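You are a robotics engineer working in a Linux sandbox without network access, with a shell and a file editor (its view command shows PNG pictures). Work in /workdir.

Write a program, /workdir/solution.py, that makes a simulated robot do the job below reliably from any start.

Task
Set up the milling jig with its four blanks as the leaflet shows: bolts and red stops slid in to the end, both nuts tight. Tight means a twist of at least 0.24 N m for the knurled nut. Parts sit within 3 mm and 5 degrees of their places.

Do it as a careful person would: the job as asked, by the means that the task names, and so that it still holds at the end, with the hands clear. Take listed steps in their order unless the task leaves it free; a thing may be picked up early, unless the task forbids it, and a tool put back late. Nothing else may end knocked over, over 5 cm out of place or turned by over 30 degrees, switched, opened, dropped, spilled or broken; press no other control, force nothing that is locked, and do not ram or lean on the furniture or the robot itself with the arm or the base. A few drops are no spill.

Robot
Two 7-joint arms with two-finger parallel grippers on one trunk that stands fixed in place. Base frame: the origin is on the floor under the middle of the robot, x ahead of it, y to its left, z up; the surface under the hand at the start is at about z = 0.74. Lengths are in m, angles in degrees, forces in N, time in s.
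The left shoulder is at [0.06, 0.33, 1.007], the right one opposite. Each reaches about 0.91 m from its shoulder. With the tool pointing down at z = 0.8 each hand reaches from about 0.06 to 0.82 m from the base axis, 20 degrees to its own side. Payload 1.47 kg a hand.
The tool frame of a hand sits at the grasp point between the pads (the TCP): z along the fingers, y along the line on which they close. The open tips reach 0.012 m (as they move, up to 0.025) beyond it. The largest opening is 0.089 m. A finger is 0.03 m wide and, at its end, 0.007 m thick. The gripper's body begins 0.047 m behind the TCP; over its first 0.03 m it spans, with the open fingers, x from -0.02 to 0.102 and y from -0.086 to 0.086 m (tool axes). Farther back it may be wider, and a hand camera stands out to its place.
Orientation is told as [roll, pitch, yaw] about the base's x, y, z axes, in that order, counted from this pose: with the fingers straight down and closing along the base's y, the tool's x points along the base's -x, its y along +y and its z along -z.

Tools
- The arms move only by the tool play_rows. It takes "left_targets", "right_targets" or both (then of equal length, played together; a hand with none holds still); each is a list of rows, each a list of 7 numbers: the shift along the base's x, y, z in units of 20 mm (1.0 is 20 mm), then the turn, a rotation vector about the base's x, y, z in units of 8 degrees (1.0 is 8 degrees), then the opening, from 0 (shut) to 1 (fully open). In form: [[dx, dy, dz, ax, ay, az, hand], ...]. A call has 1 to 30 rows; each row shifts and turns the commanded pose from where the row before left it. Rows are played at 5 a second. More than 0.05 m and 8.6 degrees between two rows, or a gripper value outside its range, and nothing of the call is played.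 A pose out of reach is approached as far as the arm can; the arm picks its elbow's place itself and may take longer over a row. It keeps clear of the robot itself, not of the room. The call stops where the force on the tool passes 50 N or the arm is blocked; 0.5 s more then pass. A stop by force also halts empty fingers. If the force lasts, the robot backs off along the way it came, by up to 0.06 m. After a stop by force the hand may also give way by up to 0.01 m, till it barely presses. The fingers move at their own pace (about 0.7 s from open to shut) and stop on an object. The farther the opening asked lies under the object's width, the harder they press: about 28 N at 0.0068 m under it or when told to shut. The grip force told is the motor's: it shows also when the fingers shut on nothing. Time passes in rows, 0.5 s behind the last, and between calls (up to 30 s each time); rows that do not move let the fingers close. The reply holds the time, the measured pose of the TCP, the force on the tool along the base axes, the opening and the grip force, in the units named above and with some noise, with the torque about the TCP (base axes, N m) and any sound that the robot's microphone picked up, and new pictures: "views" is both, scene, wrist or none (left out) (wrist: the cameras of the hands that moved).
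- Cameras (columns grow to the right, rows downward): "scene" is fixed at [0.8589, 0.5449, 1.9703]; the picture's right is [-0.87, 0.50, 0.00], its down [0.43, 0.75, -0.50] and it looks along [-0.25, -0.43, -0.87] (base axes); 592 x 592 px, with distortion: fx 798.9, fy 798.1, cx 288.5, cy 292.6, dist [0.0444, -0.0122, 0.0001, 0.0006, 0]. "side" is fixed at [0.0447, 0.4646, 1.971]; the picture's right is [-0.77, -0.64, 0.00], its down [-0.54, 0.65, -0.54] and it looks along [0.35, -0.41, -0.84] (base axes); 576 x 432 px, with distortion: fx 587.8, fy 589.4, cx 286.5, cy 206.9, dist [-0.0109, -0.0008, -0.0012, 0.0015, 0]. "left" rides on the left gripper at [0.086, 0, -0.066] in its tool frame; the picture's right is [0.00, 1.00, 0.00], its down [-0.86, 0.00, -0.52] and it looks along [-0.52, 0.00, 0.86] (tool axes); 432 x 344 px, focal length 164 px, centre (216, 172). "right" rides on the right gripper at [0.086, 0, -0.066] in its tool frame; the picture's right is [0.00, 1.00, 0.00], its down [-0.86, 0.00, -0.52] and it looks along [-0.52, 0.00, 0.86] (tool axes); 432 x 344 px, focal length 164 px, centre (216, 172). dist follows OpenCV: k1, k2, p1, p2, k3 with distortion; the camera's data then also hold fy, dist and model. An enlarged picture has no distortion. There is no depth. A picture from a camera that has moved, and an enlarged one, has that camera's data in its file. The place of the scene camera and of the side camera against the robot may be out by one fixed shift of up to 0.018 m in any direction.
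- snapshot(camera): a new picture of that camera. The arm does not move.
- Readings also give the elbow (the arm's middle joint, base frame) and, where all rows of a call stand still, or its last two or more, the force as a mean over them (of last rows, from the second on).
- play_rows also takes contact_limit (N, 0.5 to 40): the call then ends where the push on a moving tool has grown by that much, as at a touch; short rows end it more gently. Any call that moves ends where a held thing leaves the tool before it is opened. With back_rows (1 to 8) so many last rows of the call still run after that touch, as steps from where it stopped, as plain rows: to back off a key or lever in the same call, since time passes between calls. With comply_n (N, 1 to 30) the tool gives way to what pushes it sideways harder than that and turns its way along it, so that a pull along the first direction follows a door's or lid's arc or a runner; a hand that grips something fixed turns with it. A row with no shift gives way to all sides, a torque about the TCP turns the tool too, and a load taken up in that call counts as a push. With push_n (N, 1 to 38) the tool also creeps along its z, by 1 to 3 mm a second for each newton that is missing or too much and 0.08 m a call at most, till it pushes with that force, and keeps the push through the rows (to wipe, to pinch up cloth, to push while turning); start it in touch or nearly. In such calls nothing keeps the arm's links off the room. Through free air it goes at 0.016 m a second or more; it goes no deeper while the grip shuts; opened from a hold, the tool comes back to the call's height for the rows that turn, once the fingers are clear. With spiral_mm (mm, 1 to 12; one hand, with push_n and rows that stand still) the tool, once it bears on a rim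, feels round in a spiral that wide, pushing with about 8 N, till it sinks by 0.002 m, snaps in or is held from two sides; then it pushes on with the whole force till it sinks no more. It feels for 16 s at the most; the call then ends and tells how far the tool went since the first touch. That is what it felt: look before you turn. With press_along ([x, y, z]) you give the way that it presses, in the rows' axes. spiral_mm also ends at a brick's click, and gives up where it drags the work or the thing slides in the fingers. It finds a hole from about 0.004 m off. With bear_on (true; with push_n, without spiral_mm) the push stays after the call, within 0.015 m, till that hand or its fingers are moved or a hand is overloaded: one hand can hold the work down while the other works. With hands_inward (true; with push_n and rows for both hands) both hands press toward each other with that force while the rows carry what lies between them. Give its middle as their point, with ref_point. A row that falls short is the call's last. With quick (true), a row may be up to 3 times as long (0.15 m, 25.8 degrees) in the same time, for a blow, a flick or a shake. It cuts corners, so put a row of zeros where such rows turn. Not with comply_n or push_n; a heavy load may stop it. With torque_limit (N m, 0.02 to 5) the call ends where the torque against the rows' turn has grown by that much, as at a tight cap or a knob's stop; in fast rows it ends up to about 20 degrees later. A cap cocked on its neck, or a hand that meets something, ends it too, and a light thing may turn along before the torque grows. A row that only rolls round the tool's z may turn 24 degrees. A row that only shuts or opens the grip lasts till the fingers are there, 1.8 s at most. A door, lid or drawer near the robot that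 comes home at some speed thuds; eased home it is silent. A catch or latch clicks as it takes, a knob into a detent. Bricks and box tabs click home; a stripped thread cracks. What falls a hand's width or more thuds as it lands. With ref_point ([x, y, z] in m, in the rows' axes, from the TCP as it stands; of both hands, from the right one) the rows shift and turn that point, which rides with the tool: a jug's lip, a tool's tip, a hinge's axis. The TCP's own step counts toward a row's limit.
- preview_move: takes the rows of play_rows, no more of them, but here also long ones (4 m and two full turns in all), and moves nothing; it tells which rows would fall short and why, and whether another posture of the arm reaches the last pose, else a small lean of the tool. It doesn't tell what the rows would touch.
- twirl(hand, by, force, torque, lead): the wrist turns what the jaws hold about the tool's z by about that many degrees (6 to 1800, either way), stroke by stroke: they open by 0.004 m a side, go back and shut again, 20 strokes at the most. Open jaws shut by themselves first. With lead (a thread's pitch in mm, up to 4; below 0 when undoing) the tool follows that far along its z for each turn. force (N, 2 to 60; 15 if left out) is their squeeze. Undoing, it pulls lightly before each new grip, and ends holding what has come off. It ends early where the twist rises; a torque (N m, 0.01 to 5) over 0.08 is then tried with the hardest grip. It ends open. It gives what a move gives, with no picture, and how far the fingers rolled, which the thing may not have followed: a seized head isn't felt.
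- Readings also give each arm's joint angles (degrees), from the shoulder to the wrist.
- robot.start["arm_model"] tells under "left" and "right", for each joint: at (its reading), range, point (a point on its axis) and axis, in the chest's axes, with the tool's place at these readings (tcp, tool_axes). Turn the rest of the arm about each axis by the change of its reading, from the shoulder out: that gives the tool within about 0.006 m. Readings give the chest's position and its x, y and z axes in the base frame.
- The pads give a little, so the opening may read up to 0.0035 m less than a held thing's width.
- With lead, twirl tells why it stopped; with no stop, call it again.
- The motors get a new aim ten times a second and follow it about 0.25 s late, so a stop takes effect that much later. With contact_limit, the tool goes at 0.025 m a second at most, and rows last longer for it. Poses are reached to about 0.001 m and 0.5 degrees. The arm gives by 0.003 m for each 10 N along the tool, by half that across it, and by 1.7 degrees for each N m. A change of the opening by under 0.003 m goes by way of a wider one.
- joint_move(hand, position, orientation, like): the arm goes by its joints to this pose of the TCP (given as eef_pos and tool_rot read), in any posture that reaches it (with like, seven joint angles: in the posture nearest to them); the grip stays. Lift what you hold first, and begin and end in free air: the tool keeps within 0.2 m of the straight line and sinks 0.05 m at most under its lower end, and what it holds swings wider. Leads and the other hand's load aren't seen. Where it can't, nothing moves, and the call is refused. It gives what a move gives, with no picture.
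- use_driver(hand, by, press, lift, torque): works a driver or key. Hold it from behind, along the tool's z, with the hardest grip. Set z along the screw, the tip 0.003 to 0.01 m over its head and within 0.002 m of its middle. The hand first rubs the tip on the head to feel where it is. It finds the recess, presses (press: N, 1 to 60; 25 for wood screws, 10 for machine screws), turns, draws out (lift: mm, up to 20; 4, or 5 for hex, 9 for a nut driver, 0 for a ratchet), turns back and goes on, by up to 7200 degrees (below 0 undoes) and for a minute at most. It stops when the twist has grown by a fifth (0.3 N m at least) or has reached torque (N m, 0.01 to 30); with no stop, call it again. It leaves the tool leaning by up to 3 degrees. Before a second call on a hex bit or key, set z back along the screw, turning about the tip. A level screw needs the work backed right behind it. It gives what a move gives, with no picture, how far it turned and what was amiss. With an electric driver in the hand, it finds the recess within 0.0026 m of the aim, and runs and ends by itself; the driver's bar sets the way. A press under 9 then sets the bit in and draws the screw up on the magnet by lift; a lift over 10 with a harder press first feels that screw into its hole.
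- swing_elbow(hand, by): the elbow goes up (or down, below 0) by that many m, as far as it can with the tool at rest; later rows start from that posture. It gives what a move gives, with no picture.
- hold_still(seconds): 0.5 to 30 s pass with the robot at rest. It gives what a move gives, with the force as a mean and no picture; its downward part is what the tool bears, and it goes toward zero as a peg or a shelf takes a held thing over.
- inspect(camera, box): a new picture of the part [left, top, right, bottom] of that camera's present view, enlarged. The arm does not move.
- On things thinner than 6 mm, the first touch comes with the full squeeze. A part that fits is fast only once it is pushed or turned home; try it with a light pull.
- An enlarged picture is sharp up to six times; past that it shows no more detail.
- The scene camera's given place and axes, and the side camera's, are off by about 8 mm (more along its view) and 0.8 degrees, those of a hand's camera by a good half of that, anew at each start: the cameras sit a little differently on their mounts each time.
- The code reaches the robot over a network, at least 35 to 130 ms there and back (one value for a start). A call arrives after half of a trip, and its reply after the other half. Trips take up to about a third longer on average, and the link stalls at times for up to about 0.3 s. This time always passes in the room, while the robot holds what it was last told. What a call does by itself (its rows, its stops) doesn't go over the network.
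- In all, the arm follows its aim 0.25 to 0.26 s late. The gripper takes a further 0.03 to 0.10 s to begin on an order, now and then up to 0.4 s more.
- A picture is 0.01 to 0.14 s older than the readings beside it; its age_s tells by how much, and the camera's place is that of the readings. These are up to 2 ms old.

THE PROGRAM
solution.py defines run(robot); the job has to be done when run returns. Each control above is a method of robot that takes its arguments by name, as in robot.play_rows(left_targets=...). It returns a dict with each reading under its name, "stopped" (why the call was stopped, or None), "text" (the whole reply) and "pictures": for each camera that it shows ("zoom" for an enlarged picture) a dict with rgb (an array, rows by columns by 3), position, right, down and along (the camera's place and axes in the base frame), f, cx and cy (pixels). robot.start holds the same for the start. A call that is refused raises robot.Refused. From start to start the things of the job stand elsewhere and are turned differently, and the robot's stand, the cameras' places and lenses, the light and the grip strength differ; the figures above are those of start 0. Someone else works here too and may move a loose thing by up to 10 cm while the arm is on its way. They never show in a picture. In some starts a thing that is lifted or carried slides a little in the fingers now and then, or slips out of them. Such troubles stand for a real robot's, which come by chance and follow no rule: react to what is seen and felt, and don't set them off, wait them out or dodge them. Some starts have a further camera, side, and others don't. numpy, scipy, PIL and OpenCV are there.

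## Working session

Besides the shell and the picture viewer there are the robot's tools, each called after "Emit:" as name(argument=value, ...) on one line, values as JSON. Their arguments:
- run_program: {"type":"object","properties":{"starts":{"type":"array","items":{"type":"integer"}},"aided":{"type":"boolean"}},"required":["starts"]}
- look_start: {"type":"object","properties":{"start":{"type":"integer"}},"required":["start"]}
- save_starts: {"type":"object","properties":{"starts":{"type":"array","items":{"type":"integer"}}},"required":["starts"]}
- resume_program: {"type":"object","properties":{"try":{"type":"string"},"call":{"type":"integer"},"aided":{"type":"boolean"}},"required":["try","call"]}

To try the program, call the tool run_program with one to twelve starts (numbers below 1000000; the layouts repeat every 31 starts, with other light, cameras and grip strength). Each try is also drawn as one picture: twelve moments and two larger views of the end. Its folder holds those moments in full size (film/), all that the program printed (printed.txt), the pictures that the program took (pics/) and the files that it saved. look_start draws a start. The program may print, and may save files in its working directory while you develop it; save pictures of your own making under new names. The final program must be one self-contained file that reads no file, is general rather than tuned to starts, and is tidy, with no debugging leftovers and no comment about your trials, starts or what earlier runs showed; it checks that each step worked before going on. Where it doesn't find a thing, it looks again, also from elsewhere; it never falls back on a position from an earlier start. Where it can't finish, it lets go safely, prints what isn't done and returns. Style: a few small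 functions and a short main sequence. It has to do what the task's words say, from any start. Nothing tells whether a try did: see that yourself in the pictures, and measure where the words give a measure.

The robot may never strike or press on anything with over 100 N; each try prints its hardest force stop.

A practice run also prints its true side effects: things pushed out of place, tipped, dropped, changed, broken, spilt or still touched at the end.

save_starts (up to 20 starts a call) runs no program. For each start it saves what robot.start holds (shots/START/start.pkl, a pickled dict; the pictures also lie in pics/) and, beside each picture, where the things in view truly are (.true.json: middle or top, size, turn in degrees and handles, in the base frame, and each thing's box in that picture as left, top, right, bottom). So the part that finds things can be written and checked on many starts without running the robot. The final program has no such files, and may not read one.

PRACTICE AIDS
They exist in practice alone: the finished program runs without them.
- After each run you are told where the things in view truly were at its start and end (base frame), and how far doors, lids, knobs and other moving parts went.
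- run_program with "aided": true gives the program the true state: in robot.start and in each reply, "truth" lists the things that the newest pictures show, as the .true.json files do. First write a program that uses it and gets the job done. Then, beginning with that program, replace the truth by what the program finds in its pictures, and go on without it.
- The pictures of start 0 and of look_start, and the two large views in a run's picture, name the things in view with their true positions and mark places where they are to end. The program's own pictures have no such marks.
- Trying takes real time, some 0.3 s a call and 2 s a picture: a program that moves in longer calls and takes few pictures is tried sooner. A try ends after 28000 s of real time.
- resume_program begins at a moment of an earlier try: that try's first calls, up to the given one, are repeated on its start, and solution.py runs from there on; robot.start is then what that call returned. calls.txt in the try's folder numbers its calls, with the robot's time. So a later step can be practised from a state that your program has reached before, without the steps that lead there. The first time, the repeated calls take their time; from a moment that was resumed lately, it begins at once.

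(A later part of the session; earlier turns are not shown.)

```bash
cd /workdir && cat src/a_shapes.py src/b_vision.py
```

```text
"""Set up the milling jig: bolts, stops, pin, liners, blanks, clamps, washers and nuts.

Everything is found with the two hand cameras, by fitting the edges of known shapes.
Poses are 4 x 4 matrices, lengths are in m and angles in degrees.
"""
from copy import copy
from dataclasses import dataclass, replace
from functools import cache, cached_property
from itertools import chain, islice, product

import cv2
import numpy as np
from numpy.linalg import inv, norm
from scipy.ndimage import map_coordinates, maximum_filter
from scipy.spatial import KDTree
from scipy.spatial.transform import Rotation

TABLE = 0.74
UP = np.array([0.0, 0.0, 1.0])
DOWN = np.diag([-1.0, 1.0, -1.0, 1.0])


# ---------------------------------------------------------------- poses

def at(x=0.0, y=0.0, z=0.0, yaw=0.0, pitch=0.0, roll=0.0):
    pose = np.eye(4)
    pose[:3, :3] = Rotation.from_euler("xyz", [roll, pitch, yaw], degrees=True).as_matrix()
    pose[:3, 3] = x, y, z
    return pose


def angles(pose):
    """Yaw, pitch and roll."""
    (a, _, _), (b, _, _), (c, d, e) = pose[:3, :3]
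    return np.degrees(np.arctan2([b, -c, d], [a, np.hypot(a, b), e]))


def apply(pose, points):
    return np.asarray(points) @ pose[:3, :3].T + pose[:3, 3]


def twisted(pose, twist):
    """The pose after a small shift and turn (radians) along the base axes, about its own origin."""
    result = pose.copy()
    result[:3, :3] = Rotation.from_rotvec(twist[3:]).as_matrix() @ pose[:3, :3]
    result[:3, 3] += twist[:3]
    return result


def twist_between(a, b):
    return np.r_[(b - a)[:3, 3], Rotation.from_matrix(b[:3, :3] @ a[:3, :3].T).as_rotvec()]


def apart(a, b):
    """Distance between two poses, seen from above."""
    return norm(a[:2, 3] - b[:2, 3])


def tilt(pose):
    """Angle between a pose's z and the vertical."""
    return np.degrees(np.arccos(np.clip(pose[2, 2], -1, 1)))


def wrapped(angle):
    return (angle + 180) % 360 - 180


def ramp(value, low, high):
    return np.clip((value - low) / (high - low), 0, 1)


# ---------------------------------------------------------------- shapes

def segment(a, b):
    """Rows of point and direction along a straight edge."""
    a, b = np.array(a, float), np.array(b, float)
    count = int(np.clip(norm(b - a) / 0.0015, 3, 60))
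    points = a + np.outer((np.arange(count) + 0.5) / count, b - a)
    return np.hstack([points, np.tile((b - a) / norm(b - a), (count, 1))])


def circle(radius, z, x=0.0, y=0.0):
    """Rows of point and direction along a level circle."""
    turn = np.linspace(0, 2 * np.pi, int(np.clip(radius * 4000, 24, 72)), endpoint=False)
    c, s, zero = np.cos(turn), np.sin(turn), 0 * turn
    return np.c_[x + radius * c, y + radius * s, z + zero, -s, c, zero]


def spaced(low, high, step):
    return np.linspace(low, high, int(np.ceil((high - low) / step)) + 1)


class Box:
    def __init__(self, x, y, z):
        self.low, self.high = np.array([x, y, z], float).T

    @cached_property
    def wire(self):
        corners = list(product(*zip(self.low, self.high)))
        return np.vstack([segment(corners[i], corners[i | bit])
                          for i in range(8) for bit in (1, 2, 4) if not i & bit])

    def edges(self, eye):
        return self.wire

    def crossing(self, points, rays, inset):
        ends = np.stack([(self.low + inset - points) / rays, (self.high - inset - points) / rays])
        return ends.min(0).max(1), ends.max(0).min(1)

    def skin(self, step):
        grid = np.array(list(product(*(spaced(a, b, step) for a, b in zip(self.low, self.high)))))
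        return grid[((grid == self.low) | (grid == self.high)).any(1)]


class Cylinder:
    def __init__(self, radius, z):
        self.radius, self.z = radius, np.array(z, float)
        self.rims = [circle(radius, height) for height in z]

    def edges(self, eye):
        half = np.arccos(min(1.0, self.radius / (norm(eye[:2]) + 1e-9)))
        turns = np.arctan2(eye[1], eye[0]) + np.array([-half, half])
        sides = self.radius * np.c_[np.cos(turns), np.sin(turns)]
        return np.vstack(self.rims + [segment([*xy, self.z[0]], [*xy, self.z[1]]) for xy in sides])

    def crossing(self, points, rays, inset):
        a, b = (rays[:, :2] ** 2).sum(1), (points[:, :2] * rays[:, :2]).sum(1)
        c = (points[:, :2] ** 2).sum(1) - (self.radius - inset) ** 2
        root = np.sqrt(np.maximum(b * b - a * c, 0))
        ends = ((self.z + [inset, -inset])[:, None] - points[:, 2]) / rays[:, 2]
        return np.maximum((-b - root) / a, ends.min(0)), np.minimum((root - b) / a, ends.max(0))

    def skin(self, step):
        rings = [(self.radius, z) for z in spaced(*self.z, step)]
        rings += product(spaced(0, self.radius, step)[:-1], self.z)
        return np.array([(r * np.cos(t), r * np.sin(t), z) for r, z in rings
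                         for t in spaced(0, 2 * np.pi, step / max(r, 1e-6))])


def hidden(solids, points, eye, inset):
    """Which points the solids hide from the eye."""
    result = np.zeros(len(points), bool)
    for solid in solids:
        enter, leave = solid.crossing(points, eye - points + 1e-9, inset)
        result |= np.minimum(leave, 1) > np.maximum(enter, 0) + 1e-9
    return result


@dataclass(eq=False)
class Shape:
    name: str
    colour: str
    solids: list
    marks: list = ()        # further edges: bores and chamfers
    period: int = 0         # it looks the same after this turn about z; 0 if it is round
    count: int = 0
    level: float = 0.0      # the height at which its colour shows best from above
    grip: tuple = ()        # x and z of the fingertips when it is held
    widths: tuple = ()      # its width there: along y, then along x
    tilts: tuple = ()       # pitch and roll of each way in which it can lie
    settles: float = 0.0    # let go with this tilt, it falls flat by itself
    spacing: float = 0.006  # of the points that stand for its skin

    def edges(self, eye):
        """The edges that can be seen from a point of the shape's own frame."""
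        edges = np.vstack([solid.edges(eye) for solid in self.solids] + list(self.marks))
        return edges[~hidden(self.solids, edges[:, :3], eye, 0.0002)]

    @cached_property
    def skin(self):
        return np.vstack([solid.skin(self.spacing) for solid in self.solids])

    @cached_property
    def height(self):
        return max((solid.skin(1)[:, 2].max() for solid in self.solids), default=0)

    @cached_property
    def attitudes(self):
        """It turned in all ways, in even steps, with its middle at the origin."""
        middle = UP * self.height / 2
        step = np.degrees(0.009 / norm(self.skin - middle, axis=1).max())
        spins = range(0, self.period or 1, 60 if self is BOLT else 20)
        return [at(yaw=yaw, pitch=pitch) @ at(*-middle, spin)
                for pitch in spaced(0, 90 if self in (PIN, LINER, CLAMP, WASHER) else 180, step)
                for yaw in spaced(0, 360, step / max(np.sin(np.radians(pitch)), 1e-3))[1:] for spin in spins]

    def resting(self, pose):
        """The shape turned like this pose, on the table, with its middle over the origin."""
        turned = at(*-pose[:3, 3]) @ pose
        x, y, _ = apply(turned, UP * self.height / 2)
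        return at(-x, -y, TABLE + max(0, -apply(turned, self.skin)[:, 2].min())) @ turned

    @cached_property
    def rests(self):
        """It upright, and then in each way in which it can lie."""
        return [Thing(self, self.resting(at(pitch=pitch, roll=roll))) for pitch, roll in ((0, 0), *self.tilts)]


@dataclass(eq=False)
class Thing:
    shape: Shape
    pose: np.ndarray

    @property
    def skin(self):
        return apply(self.pose, self.shape.skin)

    @property
    def middle(self):
        return apply(self.pose, UP * self.shape.height / 2)

    @property
    def toppled(self):
        return tilt(self.pose) > 20

    def turns(self, step):
        """The turns about the vertical that make it look different."""
        lying = 20 < tilt(self.pose) < 170
        return range(0, 360 if lying else self.shape.period or 1, step)

    def hides(self, points, eye, margin):
        back = inv(self.pose)
        return hidden(self.shape.solids, apply(back, points), apply(back, eye), -margin)

    def covers(self, other):
        return self.hides([other.middle - UP], other.middle + UP, 0.005)[0]


def both(half):
    return -half, half


BOLT = Shape("bolt", "metal",
             [Box(both(0.0137), both(0.0097), (0.0003, 0.0092)), Cylinder(0.0055, (0.009, 0.0215)),
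              Cylinder(0.005, (0.0215, 0.062)), Cylinder(0.0047, (0.062, 0.099))], [circle(0.004, 0.1)],
             period=180, count=2, level=0.009, grip=(0, 0.034), widths=(0.01,), tilts=((95.7, 0), (0, 93.2)))
STOP = Shape("stop", "red",
             [Box(both(0.0222), both(0.0097), (0.0003, 0.008)),
              Box((-0.0065, 0.0222), both(0.0054), (0.008, 0.0197)),
              Box((-0.0222, -0.0065), both(0.0054), (0.008, 0.0397))],
             period=360, count=2, level=0.02, grip=(-0.0143, 0.024), widths=(0.0114, 0.016),
             tilts=((0, 97.7), (0, -97.7), (90, 0), (-90, 0), (145.2, 0)))
PIN = Shape("pin", "yellow", [Cylinder(0.0079, (0.0008, 0.049))], [circle(0.0068, 0), circle(0.0068, 0.05)],
            count=1, level=0.04, grip=(0, 0.027), widths=(0.016,), tilts=((90, 0),))
LINER = Shape("liner", "bronze", [Cylinder(0.0219, (0.0008, 0.033))],
              [circle(0.0208, 0.034), circle(0.0185, 0.034), circle(0.01735, 0.0328), circle(0.0185, 0)],
              count=4, level=0.03, grip=(0, 0.0225), widths=(0.044,), tilts=((90, 0),))
BLANK = Shape("blank", "metal", [Cylinder(0.0169, (0.0008, 0.05)), Cylinder(0.0289, (0.0505, 0.061))],
              [circle(0.028, 0.062), circle(0.0109, 0.062), circle(0.01, 0.061)],
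              count=4, level=0.06, grip=(0, 0.044), widths=(0.058,), tilts=((76.4, 0), (180, 0)))
CLAMP = Shape("clamp", "blue", [Box(both(0.0358), both(0.0128), (0.0002, 0.0139))], [circle(0.0058, 0.014)],
              period=180, count=2, level=0.012, grip=(0, 0.003), widths=(0.026, 0.072), tilts=((0, 90),), settles=40)
WASHER = Shape("washer", "metal", [Cylinder(0.0124, (0.0004, 0.0075))],
               [circle(0.0119, 0.008), circle(0.0058, 0.008), circle(0.0058, 0)],
               count=2, level=0.008, grip=(0, 0.001), widths=(0.025,), tilts=((90, 0),), settles=45)
NUT = Shape("nut", "metal", [Cylinder(0.009, (0.0005, 0.0095)), Cylinder(0.0182, (0.0095, 0.0193))],
            [circle(0.0173, 0.02), circle(0.0061, 0.02), circle(0.0055, 0)],
            count=2, level=0.018, grip=(0, 0.007), widths=(0.036,), tilts=((44.4, 0), (90, 0), (180, 0)))
BOLT_END = Shape("bolt", "metal", [Cylinder(0.0047, (-0.016, -0.001))], [circle(0.004, 0)])
PARTS = BOLT, STOP, PIN, LINER, BLANK, CLAMP, WASHER, NUT

# The jig's frame: on the table under the middle of the row of bores, x along the slots.
APRON, PLATE, MOUTH = 0.02, 0.04, -0.06
BORES, SLOTS, PIN_HOLE = (-0.135, -0.045, 0.045, 0.135), (0.09, -0.09), -0.04


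def plate_edges():
    corners = [(MOUTH, -0.185)]
    for y in sorted(SLOTS):
        corners += [(MOUTH, y - 0.00635), (0.0142, y - 0.00635), (0.0142, y + 0.00635), (MOUTH, y + 0.00635)]
    corners += [(MOUTH, 0.185), (0.045, 0.185), (0.045, -0.185), corners[0]]
    return ([segment((*a, PLATE), (*b, PLATE)) for a, b in zip(corners, corners[1:])]
            + [circle(0.02224, PLATE, 0, y) for y in BORES] + [circle(0.0081, PLATE, PIN_HOLE)])


JIG = Shape("jig", "metal", [Box((-0.1, 0.045), both(0.186), (0, APRON)),
                             Box((MOUTH, 0.045), both(0.185), (APRON, PLATE))], level=0.035)
JIG_TOP = Shape("jig", "metal", [], plate_edges(), period=360)
LEAFLET = Shape("leaflet", "metal", [Box((0, 0.003), both(0.215), (0, 0.302))], period=360, spacing=0.014)
BIN = Shape("bin", "yellow", [Box(both(0.117), both(0.071), (0, 0.127))], period=180, level=0.06, spacing=0.012)


def tip_depth(opening):
    """How far the fingertips reach beyond the TCP; they swing on links."""
    return 0.0252 - 0.0547 + np.sqrt(0.0547 ** 2 - (opening / 2 - 0.009) ** 2)


def finger(opening):
    """Boxes around the finger on the tool's +y side."""
    y, tip = opening / 2, tip_depth(opening)
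    return [Box(both(0.015), (y, y + 0.007), (tip - 0.018, tip)),
            Box(both(0.015), (y, y + 0.012), (tip - 0.04, tip - 0.018)),
            Box(both(0.016), (y, y + 0.02), (tip - 0.056, tip - 0.04)),
            Box(both(0.012), (y, max(0.056, y + 0.042)), (-0.08, tip - 0.056))]


LENS = at(0.0865, 0, -0.0668, yaw=90) @ at(roll=-31.13)     # a hand's camera in its tool frame
PALM = Box(both(0.021), (0, 0.05), (-0.08, -0.047))
HAND = [PALM, Box(both(0.034), (0, 0.056), (-0.14, -0.077)), Box(both(0.06), (0, 0.06), (-0.32, -0.14)),
        Box((-0.06, 0), (0, 0.025), (-0.14, -0.08)),
        Box((0.066, 0.106), (0, 0.022), (-0.1, -0.046)), Box((0, 0.09), (0, 0.015), (-0.15, -0.07))]


# ---------------------------------------------------------------- pictures

SLIDE = np.eye(6)[[0, 1]]
SLIDE_AND_TURN = np.eye(6)[[0, 1, 5]]
SHIFT_AND_TURN = np.eye(6)[[0, 1, 2, 5]]


class View:
    """A picture of a hand camera, with the hand's state at that moment."""

    def __init__(self, arm, picture, wide):
        self.arm, self.rgb, self.f = arm, picture["rgb"], picture["f"]
        self.centre = np.array([picture["cx"], picture["cy"]]) - 0.5
        self.told = np.eye(4)
        axes = np.c_[picture["right"], picture["down"], picture["along"]]
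        self.told[:3] = np.c_[Rotation.from_matrix(axes).as_matrix(), picture["position"]]
        self.bias = (self.told @ inv(LENS))[:3, 3] - arm.read("eef_pos")
        self.fingers = finger(arm.opening) + [PALM]
        smooth = cv2.GaussianBlur(self.rgb.astype(np.float32), (0, 0), 0.7)
        if wide:
            arm.wood = wood_colour(smooth, arm.wood)
        self.image = smooth / arm.wood
        self.fields = {}

    @property
    def pose(self):
        return self.arm.frame @ self.told @ self.arm.mount

    def project(self, points):
        """Pixels of points, and how they move (column, row) for each m along the base axes."""
        pose = self.pose
        local = (points - pose[:3, 3]) @ pose[:3, :3]
        depth = np.maximum(local[:, 2:], 1e-3)
        flat = local[:, :2] / depth
        slope = (pose[:3, :2].T - flat[:, :, None] * pose[:3, 2]) * (self.f / depth)[:, :, None]
        return flat * self.f + self.centre, slope

    def behind_fingers(self, points):
        to_tool = LENS @ inv(self.arm.frame @ self.told)
        local, eye = apply(to_tool, points), apply(to_tool, self.pose[:3, 3])
        local[:, 1] = abs(local[:, 1])
        return hidden(self.fingers, local, eye * [1, 0, 1], -0.0008)

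    def edges(self, shape, pose, others=()):
        """A shape's edges in view: points, pixels, normals, and the pixels' slopes."""
        eye = self.pose[:3, 3]
        edges = shape.edges(apply(inv(pose), eye))
        points = apply(pose, edges[:, :3])
        pixels, slope = self.project(points)
        along = np.einsum("nij,nj->ni", slope, edges[:, 3:] @ pose[:3, :3].T)
        normals = along[:, ::-1] * [1, -1] / (norm(along, axis=1)[:, None] + 1e-9)
        seen = ((pixels > 3) & (pixels < np.array(self.rgb.shape[1::-1]) - 4)).all(1)
        seen &= norm(along, axis=1) > 0.25 * norm(slope[:, 0], axis=1)
        seen &= ~self.behind_fingers(points)
        for other in others:
            if apart(other.pose, pose) < 0.3:
                seen &= ~other.hides(points, eye, 0.001)
        return points[seen], pixels[seen], normals[seen], slope[seen]

    def shows(self, thing, others):
        """Whether enough of a thing would be seen, and from near enough, to judge it."""
        eye = self.pose[:3, 3]
        if apart(self.pose, thing.pose) > 1.3 * (eye[2] - TABLE):
            return False
        whole = thing.shape.edges(apply(inv(thing.pose), eye))
        return len(self.edges(thing.shape, thing.pose, others)[0]) > 0.5 * len(whole)

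    @cached_property
    def shade(self):
        return np.log(self.image + 0.3)

    def field(self, blur):
        """Edge strength (0 to 1) and doubled edge angle at each pixel, as one complex number."""
        blur = round(max(blur, 0.5) * 2) / 2
        if blur not in self.fields:
            gx, gy = (cv2.Sobel(self.shade, -1, *order, scale=1 / 8) for order in ((1, 0), (0, 1)))
            strength = (gx * gx + gy * gy).sum(2) + 0.03 ** 2
            pair = np.dstack([(gx * gx - gy * gy).sum(2), 2 * (gx * gy).sum(2)]) / strength[..., None]
            pair = cv2.GaussianBlur(pair, (0, 0), blur)
            self.fields[blur] = pair[..., 0] + 1j * pair[..., 1]
        return self.fields[blur]

    def nearest_edges(self, pixels, normals, reach):
        """How far along each normal the picture has an edge, and whether it has one."""
        steps = np.arange(-reach - 1, reach + 1.1, 0.5)
        spots = pixels[:, None, None] + normals[:, None, None] * steps[:, None, None]
        spots = spots + (normals[:, ::-1] * [1, -1])[:, None, None] * np.array([-1, 0, 1])[:, None]
        where = spots[..., 1], spots[..., 0]
        profile = np.dstack([map_coordinates(self.shade[..., c], where, order=1, mode="nearest").mean(2)
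                             for c in range(3)])
        strength, steps = norm(profile[:, 2:] - profile[:, :-2], axis=2), steps[1:-1]
        a, b, c = strength[:, :-2], strength[:, 1:-1], strength[:, 2:]
        merit = np.where((b >= a) & (b >= c) & (b > 0.02), b ** 0.5 * np.exp(-(steps[1:-1] / reach) ** 2), 0)
        best = np.arange(len(pixels)), merit.argmax(1)
        fine = 0.25 * (a - c)[best] / np.minimum((a - 2 * b + c)[best], -1e-9)
        return steps[1:-1][best[1]] + np.clip(fine, -0.25, 0.25), merit[best] > 0

    @cached_property
    def colours(self):
        """For each colour, how much each pixel has it (0 to 1), times and beside the pixel's weight."""
        r, g, b = self.shade.transpose(2, 0, 1)
        warm, green, light = r - b, g - (r + b) / 2, self.image.mean(2)
        blue, red = ramp(-warm, 0.5, 0.65), ramp(-green, 0.1, 0.2) * ramp(warm, -0.3, -0.1)
        shares = {"blue": blue, "red": red, "yellow": ramp(green, 0.06, 0.14),
                  "bronze": ramp(warm, 0.06, 0.2) * (1 - red),
                  "metal": np.maximum(ramp(-warm, 0.12, 0.26), ramp(-light, -0.45, -0.3)) * (1 - blue) * (1 - red)}
        rows, columns = np.mgrid[:light.shape[0]:4, :light.shape[1]:4]
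        rays = np.c_[(np.c_[columns.ravel(), rows.ravel()] - self.centre) / self.f, np.ones(rows.size)]
        steep = ramp(-rays @ self.pose[2, :3] / norm(rays, axis=1), 0.4, 1) ** 3
        weight = (steep * ~self.behind_fingers(apply(self.pose, rays))).reshape(rows.shape)
        weight = cv2.resize(cv2.erode(weight, np.ones((3, 3))), light.shape[::-1])
        return {name: np.dstack([share * weight, weight]).astype(np.float32) for name, share in shares.items()}


def wood_colour(image, before):
    """The table's colour in a picture, or the earlier one where too little of the table shows."""
    pixels = image[:200:3, ::3].reshape(-1, 3)
    r, g, b = (pixels / (pixels.sum(1, keepdims=True) + 1)).T
    wood = (abs(r - b - 0.17) < 0.09) & (abs(g - (r + b) / 2) < 0.03) & (pixels.sum(1) > 90)
    return np.median(pixels[wood], axis=0) if wood.mean() > 0.1 else before


def robust_solve(slopes, misses, scale, damping):
    """Least squares in which misses well beyond the scale count less and less."""
    step = np.zeros(slopes.shape[1])
    for _ in range(8):
        weighted = slopes.T / (1 + ((misses - slopes @ step) / scale) ** 2)
        step = np.linalg.solve(weighted @ slopes + np.diag(damping), weighted @ misses)
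    return step


def edge_misses(view, shape, pose, reach, others=()):
    """Points of a shape's edges, how their pixels move across the edge, and the pixels they miss it by."""
    points, pixels, normals, slope = view.edges(shape, pose, others)
    misses, found = view.nearest_edges(pixels, normals, reach)
    return points[found], np.einsum("ni,nij->nj", normals, slope)[found], misses[found]


def twist_slopes(points, gradients, centre):
    return np.hstack([gradients, np.cross(points - centre, gradients)])


def refine(views, shape, pose, freedom, others=(), reaches=(6, 4, 3, 2, 2)):
    """Move a pose within the given twists till the shape's edges lie on those of the pictures."""
    for reach in reaches:
        points, gradients, misses = (np.concatenate(column) for column in
                                     zip(*(edge_misses(view, shape, pose, reach, others) for view in views)))
        slopes = twist_slopes(points, gradients, pose[:3, 3]) @ freedom.T
        damping = 100 + 1e5 * (freedom[:, :3] ** 2).sum(1)
        pose = twisted(pose, robust_solve(slopes, misses, reach / 4, damping) @ freedom)
    return pose


def agreement(views, shape, pose, shifts, blur, others=(), stride=1):
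    """For each shift of the pose: how well the pictures' edges agree with the shape's (0 to 1)."""
    total, count = np.zeros(len(shifts)), 0
    for view in views:
        points, pixels, normals, slope = (column[::stride] for column in view.edges(shape, pose, others))
        if len(points) == 0:
            continue
        field = view.field(blur * view.f / norm(pose[:3, 3] - view.told[:3, 3]))
        columns, rows = np.rint(pixels[:, :, None] + slope @ shifts.T).astype(int).transpose(1, 0, 2)
        values = field[rows.clip(0, field.shape[0] - 1), columns.clip(0, field.shape[1] - 1)]
        total += (((normals[:, 0] - 1j * normals[:, 1]) ** 2) @ values).real
        count += len(points)
    return total / (count + 20 / stride)


def quality(views, shape, pose, others=()):
    return agreement(views, shape, pose, np.zeros((1, 3)), 0, others)[0]


def search(views, shape, poses, axes, span, step, others=()):
    """The best few of these poses, each shifted by up to the span along the two axes."""
    grid = np.array(list(product(spaced(-span, span, step), repeat=2))) @ axes
    scores = np.array([agreement(views, shape, pose, grid, step / 2, others) for pose in poses])
    return [at(*grid[scores[i].argmax()]) @ poses[i] for i in np.argsort(-scores.max(1))[:3]]


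def locate(views, shape, guess, span, turns=(0,), others=(), step=0.001):
    """The pose of a thing that rests near the guess, and the quality of that fit."""
    middle = Thing(shape, guess).middle
    poses = [at(*middle, turn) @ at(*-middle) @ guess for turn in turns]
    freedom = SLIDE_AND_TURN if shape.period or tilt(guess) > 20 else SLIDE
    fits = [refine(views, shape, pose, freedom, others)
            for pose in search(views, shape, poses, SLIDE[:, :3], span, step, others)]
    return max(((pose, quality(views, shape, pose, others)) for pose in fits), key=lambda fit: fit[1])


def locate_anyhow(views, shape, point, others):
    """The pose of a thing that lies or leans in any way near this point, and the quality of that fit."""
    grid = np.array(list(product(*(spaced(-span, span, 0.005) for span in (0.04, 0.04, 0.03)))))
    poses = [at(*point) @ attitude for attitude in shape.attitudes]
    scores = np.array([agreement(views, shape, pose, grid, 0.0025, stride=4) for pose in poses])
    fits = []
    for i in np.argsort(-scores.max(1))[:NBEST]:
        pose = at(*grid[scores[i].argmax()]) @ poses[i]
        pose = refine(views, shape, pose, np.eye(6), others, reaches=(12, 9, 7, 5, 4, 3, 2, 2))
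        fits.append((pose, quality(views, shape, pose, others)))
    return max(fits, key=lambda fit: fit[1])
NBEST = 30


def spot_jig(view, guess, turns):
    """The jig's pose as one picture shows it, and the quality of that fit."""
    pose = locate([view], JIG_TOP, guess, 0.03, turns, step=0.004)[0]
    pose = refine([view], JIG_TOP, pose, SHIFT_AND_TURN, reaches=(8, 5, 3, 2))
    return pose, quality([view], JIG_TOP, pose)


def calibrate(arm, views, jig):
    """Find how the camera sits on its mount, and how the arm's own frame lies to the jig."""
    def correct(sightings, scale):
        slopes = []
        for view, points, gradients, _ in sightings:
            mount = twist_slopes(points, gradients, view.pose[:3, 3]) @ np.kron(np.eye(2), view.pose[:3, :3])
            slopes.append(-np.c_[mount, twist_slopes(points, gradients, jig[:3, 3])])
        misses = np.concatenate([sighting[3] for sighting in sightings])
        step = robust_solve(np.vstack(slopes), misses, scale, ([1e5] * 3 + [1e4] * 3) * 2)
        arm.mount = arm.mount @ twisted(np.eye(4), step[:6])
        arm.frame = twisted(jig, step[6:]) @ inv(jig) @ arm.frame

    rough = []
    for view in views:
        pose, score = spot_jig(view, jig, (0,))
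        points, pixels, normals, slope = view.edges(JIG_TOP, jig)
        misses = ((view.project(apply(pose @ inv(jig), points))[0] - pixels) * normals).sum(1)
        log2("   spot", (pose - jig)[:3, 3] * 1000, score)  # DBG
        if score > 0.5:
            rough.append((view, points, np.einsum("ni,nij->nj", normals, slope), misses))
    if rough:
        correct(rough, 5)
        for reach in (8, 6, 4, 3, 2, 2):
            correct([(view, *edge_misses(view, JIG_TOP, jig, reach)) for view in views], reach / 4)


# ---------------------------------------------------------------- the table seen from above

CELL, CORNER, CELLS = 0.002, np.array([0.15, -0.8]), (480, 800)


def layer(views, colour, z):
    """How much of a colour the pictures show at each cell of the level plane at this height."""
    total = 0
    for view in views:
        camera = view.pose
        plane = np.c_[[0, CELL, 0], [CELL, 0, 0], np.r_[CORNER, z] - camera[:3, 3]]
        lens = np.array([[view.f, 0, view.centre[0]], [0, view.f, view.centre[1]], [0, 0, 1]])
        total = total + cv2.warpPerspective(view.colours[colour], lens @ camera[:3, :3].T @ plane, CELLS[::-1],
                                            flags=cv2.INTER_LINEAR | cv2.WARP_INVERSE_MAP)
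    return total[..., 0] / (total[..., 1] + 0.01)


def stencil(points, rim):
    """A filter that answers 1 where a colour fills the outline of these points and no more."""
    half = int(abs(points[:, :2]).max() / CELL) + rim + 2
    inside = np.zeros((2 * half + 1,) * 2, np.uint8)
    inside[tuple(np.rint(points[:, :2] / CELL).astype(int).T + half)] = 1
    inside = cv2.morphologyEx(inside, cv2.MORPH_CLOSE, np.ones((5, 5), np.uint8))
    disc = cv2.getStructuringElement(cv2.MORPH_ELLIPSE, (2 * rim + 1,) * 2)
    around = cv2.dilate(inside, disc) - inside
    return (inside / inside.sum() - around / around.sum()).astype(np.float32)


def blobs(shares, points, turns, rim, count):
    """The places (x, y, turn, score) where the outline of these points best fits a layer."""
    scores = np.array([cv2.filter2D(shares, -1, stencil(apply(at(yaw=turn), points), rim)) for turn in turns])
    best = scores.max(0)
    peaks = np.argwhere((best == maximum_filter(best, 11)) & (best > 0.1))
    peaks = peaks[np.argsort(-best[tuple(peaks.T)])[:count]]
    return [(*(CORNER + CELL * peak), turns[scores[:, peak[0], peak[1]].argmax()], best[tuple(peak)])
            for peak in peaks]
```

```bash
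cd /workdir && cat src/c_arm.py src/d_bench.py
```

```text
# ---------------------------------------------------------------- arms

FULL_OPENING = 0.089
ROW_UNITS = np.array([0.02] * 3 + [np.radians(8)] * 3)


class Trouble(Exception):
    """A step went wrong; it may be tried again."""


def tool_at(x, y, z, yaw, lean=0.0):
    return at(x, y, z, yaw, lean) @ DOWN


def raised(pose, by):
    return at(z=by) @ pose


def aimed(point, yaw, lean, distance):
    """The tool pose from which the camera looks straight at a point."""
    pose = tool_at(0, 0, 0, yaw, lean)
    return at(*point - apply(pose @ LENS, [0, 0, distance])) @ pose


def eased(count):
    """Shares of a way after each of so many rows, gentle at both ends."""
    speed = np.minimum(1, np.minimum(np.arange(count) + 0.7, np.arange(count)[::-1] + 0.6) / 1.7)
    return np.cumsum(speed) / speed.sum()


class Arm:
    def __init__(self, robot, name):
        self.robot, self.name, self.side = robot, name, 1 if name == "left" else -1
        self.reply = robot.start
        self.asked = self.opening
        self.mount, self.frame = np.eye(4), np.eye(4)       # corrections, found by calibrate
        self.bias = np.zeros(3)                             # of the camera's readings against the tool's
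        self.wood = np.array([140, 115, 85], np.float32)    # the table's colour in its camera
        self.load, self.width = None, 0.0                   # the thing held, posed in the tool frame
        self.scatter, self.readings = np.zeros(6), 1        # from the pose read to the pose commanded
        self.home = tool_at(0.36, 0.56 * self.side, 1.02, 90 * self.side)

    def read(self, key):
        return np.array(self.reply[f"{self.name}_{key}"])

    @property
    def pose(self):
        return self.frame @ at(*self.read("eef_pos") + self.bias, *self.read("tool_rot")[::-1]) @ DOWN

    @property
    def aim(self):
        """The commanded pose; the tool comes to rest a little off it, differently each time."""
        return twisted(self.pose, self.scatter)

    @property
    def opening(self):
        return float(self.read("opening"))

    @property
    def shoulder(self):
        return apply(self.frame, [0.06, 0.33 * self.side, 1.007])

    def bearing(self, pose):
        x, y = pose[:2, 3] - self.shoulder[:2]
        return np.degrees(np.arctan2(y, x))

    def winding(self, pose):
        """The hand's turn against the arm; the wrist's stops are near 0 and 360."""
        return (np.degrees(np.arctan2(-pose[0, 1], pose[1, 1])) - self.bearing(pose)) % 360

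    def slack(self, pose):
        """How much farther the arm could stretch at this pose; below 0 if it doesn't get there."""
        wound, lean = abs(self.winding(pose) - 180), tilt(pose @ DOWN)
        if wound > (172 if lean < 8 else 135) or (lean > 45 and wound < 70):     # there the wrist would hang low
            return -1.0
        axis = pose[:3, 2]
        hub = pose[:3, 3] - 0.247 * axis - self.shoulder
        along = hub @ axis
        stretch = np.hypot(along, norm(hub - along * axis) - 0.076)
        return min(0.645 - stretch, stretch - 0.17)

    def way(self, start, end, wound):
        """The poses after each row of a straight move that keeps the wrist, wound so far, within its stops."""
        first, last = (np.r_[pose[:3, 3], angles(pose @ DOWN)] for pose in (start, end))
        change = last - first
        change[3:] = wrapped(change[3:])
        if abs(change[3]) > 12 or apart(start, end) > 0.08:
            change[3] = self.winding(end) - wound + self.bearing(end) - self.bearing(start)
        count = 1
        while np.diff(eased(count), prepend=0).max() * max(norm(change[:3]) / 0.045, norm(change[3:]) / 8.3) > 1:
            count += 1
        return [at(*first + share * change) @ DOWN for share in eased(count)]

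    def row(self, twist=(0,) * 6):
        step = (twist / ROW_UNITS).reshape(2, 3) @ self.frame[:3, :3]
        return step.ravel().tolist() + [min(1.0, self.asked / FULL_OPENING)]

    def rows(self, *poses, stride=1):
        rows, last, wound = [], self.aim, 180 + self.side * self.read("joint angles")[6]
        for goal in poses:
            for pose in self.way(last, goal, wound + wrapped(self.winding(last) - wound))[::-stride][::-1]:
                rows.append(self.row(twist_between(last, pose)))
                last, wound = pose, wound + wrapped(self.winding(pose) - wound)
        return rows

    def manages(self, *poses):
        """Whether the arm would get through these poses, for its joints and for the rest of the robot."""
        try:
            reply = self.robot.preview_move(**{f"{self.name}_targets": self.rows(*poses, stride=6)})
        except self.robot.Refused as refusal:  # DBG
            log("TROUBLE", "preview refused", refusal); return False  # DBG
        except self.robot.Refused:
            return False
        log2("      preview", len(poses), reply["text"][:200])  # DBG
        return "fall short" not in reply["text"]

    def call(self, control, **options):
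        """Use a control of the robot; the answer is why it was stopped, or None."""
        try:
            self.reply = getattr(self.robot, control)(**options)
        except self.robot.Refused as refusal:
            raise Trouble(f"the {self.name} arm refused: {refusal}") from None
        log_call(self, control, options)  # DBG
        self.scatter, self.readings = np.zeros(6), 1
        return self.reply["stopped"]

    def follow(self, aim, readings, rows, stopped):
        """Keep track of the commanded pose through these rows, as a running mean over the readings."""
        twists = (np.array(rows)[:, :6].reshape(-1, 2, 3) @ self.frame[:3, :3].T).reshape(-1, 6) * ROW_UNITS
        for twist in twists:
            aim = twisted(aim, twist)
        scatter, moved = twist_between(self.pose, aim) * [1, 1, 0, 1, 1, 1], twists.any()
        if stopped:
            scatter -= twists[-1] * (scatter @ twists[-1]) / (twists[-1] @ twists[-1] + 1e-12)
        log2("        scatter", (scatter * [1e3, 1e3, 1e3, 57, 57, 57]).round(1), readings)  # DBG
        if norm(scatter[:3]) < 0.004 and norm(scatter[3:]) < 0.025:
            self.scatter, self.readings = scatter * (1 - moved / (readings + 1)), min(7, readings + moved)

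    def play(self, rows, **options):
        for first in range(0, len(rows), 30):
            aim, readings, batch = self.aim, self.readings, rows[first:first + 30]
            stopped = self.call("play_rows", **{f"{self.name}_targets": batch}, **options)
            if "push_n" not in options:
                self.follow(aim, readings, batch, stopped)
            if self.load and self.opening < self.width - 0.006:
                name, self.load = self.load.shape.name, None
                raise Trouble(f"a {name} slipped out of the {self.name} hand")
            if stopped:
                return stopped

    def move(self, *poses):
        """Move through free air."""
        stopped = self.play(self.rows(*poses) + [self.row()])
        if stopped:
            raise Trouble(f"the {self.name} arm was stopped: {stopped}")

    def feel(self, shift, force):
        """Move slowly, and more so at both ends; the answer is whether the tool touched something."""
        count = int(norm(shift) / 0.0015) + 1
        marks = [mark for mark in range(count + 1) if mark <= 9 or mark >= count - 7 or mark % 20 == 0]
        rows = [self.row(np.r_[shift * step / count, 0, 0, 0]) for step in np.diff(marks)]
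        return self.play(rows, contact_limit=force) is not None

    def way_to(self, pose):
        return (pose - self.aim)[:3, 3]

    def reach(self, pose):
        for _ in range(3):
            if norm(self.way_to(pose)) < 0.004 and norm(pose - self.pose) < 0.03:
                return
            self.move(pose)
        raise Trouble(f"the {self.name} arm doesn't get to its place")

    def grip(self, opening):
        self.asked = opening
        self.play([self.row()])

    def regrip(self, shift):
        """Let the load stand by itself for a moment, grip it again and shift it."""
        self.asked = self.width + 0.005
        loose, self.asked = [self.row()] * 3, 0
        self.play(loose + [self.row(), self.row(np.r_[shift, 0, 0, 0])])

    def straighten_elbow(self):
        """Bring the elbow back over the line from shoulder to hand, with the hand where it is."""
        joints, pose = self.read("joint angles"), self.pose
        like = [-self.side * self.bearing(pose), joints[1] * np.cos(np.radians(joints[2])), 0, joints[3], 0,
                joints[5], self.side * (self.winding(pose) - 180)]
        self.call("joint_move", hand=self.name, position=self.read("eef_pos").tolist(),
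                  orientation=self.read("tool_rot").tolist(), like=[float(angle) for angle in like])

    def look(self):
        return View(self, self.robot.snapshot(camera=self.name)["pictures"][self.name], wide=True)

    def look_at(self, point, radius):
        """An enlarged picture of a ball around this point."""
        x, y, depth = apply(inv(self.pose @ LENS), point)
        size = np.array([216, 172])
        half = size * np.clip(163.5 * radius * norm([x, y, depth]) / depth ** 2 / 172, 1 / 6, 1)
        middle = np.clip(size + 163.5 * np.array([x, y]) / depth, half, 2 * size - half)
        box = [int(round(value)) for value in (*middle - half, *middle + half)]
        return View(self, self.robot.inspect(camera=self.name, box=box)["pictures"]["zoom"], wide=False)


# ---------------------------------------------------------------- what stands where

def find_jig(views):
    """The jig's pose, roughly, or None."""
    fits = [(None, 0.5)]
    for x, y, turn, _ in blobs(layer(views, JIG.colour, TABLE + JIG.level), JIG.skin, range(-20, 21, 5), 8, 3):
        guess = at(x, y, TABLE, turn)
        for view in sorted(views, key=lambda view: apart(view.pose, guess))[:2]:
            fits.append(spot_jig(view, guess, (-3, 0, 3)))
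    log("jig", [(fit[0][:3, 3], fit[1]) for fit in fits[1:]])  # DBG
    pose = max(fits, key=lambda fit: fit[1])[0]
    return None if pose is None else raised(pose, TABLE - pose[2, 3])


def find_furniture(views, jig):
    """The leaflet behind the jig, and the bin."""
    leaflet, score = locate(views, LEAFLET, jig @ at(0.2, pitch=30), 0.12, range(-24, 25, 2), step=0.006)
    log("leaflet", leaflet[:2, 3], angles(leaflet), score)  # DBG
    furniture = [Thing(LEAFLET, leaflet)]
    for x, y, turn, _ in blobs(layer(views, BIN.colour, TABLE + BIN.level), BIN.skin, [0], 8, 1):
        pose, score = locate(views, BIN, at(x, y, TABLE, turn), 0.08, range(-12, 13, 3), step=0.005)
        log("bin", x, y, pose[:2, 3], angles(pose)[0], score)  # DBG
        furniture.append(Thing(BIN, pose))
    return furniture


def sightings(views, rest, known):
    """Places where a part seems to rest in this way, each with the weight of its evidence."""
    shape = rest.shape
    shares = layer(views, shape.colour, rest.middle[2] if rest.toppled else TABLE + shape.level)
    for x, y, turn, _ in blobs(shares, rest.skin, rest.turns(15)[:12], 3, shape.count + 6):
        thing = Thing(shape, at(x, y, 0, turn) @ rest.pose)
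        if any(other.covers(thing) for other in known):
            continue
        near = sorted((view for view in views if view.shows(thing, known)),
                      key=lambda view: apart(view.pose, thing.pose))[:3]
        if near:
            span = 0.02 if rest.toppled else 0.008
            thing.pose, score = locate(near, shape, thing.pose, span, rest.turns(15), known, step=0.002)
            log2("   seen", shape.name, thing.middle[:2], round(tilt(thing.pose)), angles(thing.pose)[0], score)  # DBG
            if score > 0.3:
                yield (score - 0.25) * len(shape.edges(UP)), thing


def recognise(views, thing, known):
    """Find how a sighted part rests, from close pictures; the answer is the quality of that fit, and the part."""
    fits = [locate(views, thing.shape, at(*thing.middle[:2]) @ rest.pose, 0.024, rest.turns(4), known, step=0.002)
            for rest in thing.shape.rests]
    pose, score = max(fits, key=lambda fit: fit[1])
    log("   recognise", thing.shape.name, Thing(thing.shape, pose).middle, round(tilt(pose)), angles(pose)[0], [fit[1] for fit in fits])  # DBG
    for view in views: dump("recognise_" + thing.shape.name, view, (thing.shape, pose, known))  # DBG
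    return min(score, *(quality([view], thing.shape, pose, known) + 0.15 for view in views)), Thing(thing.shape, pose)


class Bench:
    """The arms, and all that is known of the table."""

    def __init__(self, robot):
        self.arms = [Arm(robot, "left"), Arm(robot, "right")]
        self.arm = self.arms[1]     # the one at work; the other waits at home
        self.jig, self.furniture, self.loose, self.mounted = None, [], [], []

    def imagined(self, loose, more=()):
        """The table with only these loose parts, and with more seats filled."""
        bench = copy(self)
        bench.loose, bench.mounted = list(loose), self.mounted + list(more)
        return bench

    def things(self, *but):
        return [thing for thing in [Thing(JIG, self.jig)] + self.furniture + self.loose + self.mounted
                if thing not in but]

    def missing(self, shape):
        return shape.count - sum(part.shape is shape for part in self.loose + self.mounted + [self.arm.load] if part)

    def has_gone(self, part, view):
        others = self.things(part)
        return (view.shows(part, others)
                and locate([view], part.shape, part.pose, 0.004, others=others, step=0.002)[1] < 0.3)

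    def note(self, thing, gone=()):
        """Take a sighting into the list of loose parts: as one of those gone from their places, or as a new one."""
        was = [part for part in gone if part.shape is thing.shape]
        if not (self.is_free(thing, gone) and (was or self.missing(thing.shape))):
            return False
        if was:
            part = min(was, key=lambda part: apart(part.pose, thing.pose))
            log("   moved", part.shape.name, part.pose[:2, 3], thing.pose[:2, 3], round(tilt(thing.pose)))  # DBG
            part.pose = thing.pose
            gone.remove(part)
        else:
            log("   found", thing.shape.name, thing.pose[:2, 3], round(tilt(thing.pose)))  # DBG
            self.loose.append(thing)
        return True

    def is_free(self, thing, gone):
        """Whether a thing would be on the table, and not where another is."""
        x, y, _ = apply(inv(self.jig), thing.middle)
        return (-0.35 < x < 0.4 and abs(y) < 0.66
                and not any(other.covers(thing) or thing.covers(other) for other in self.things(*gone)))
```

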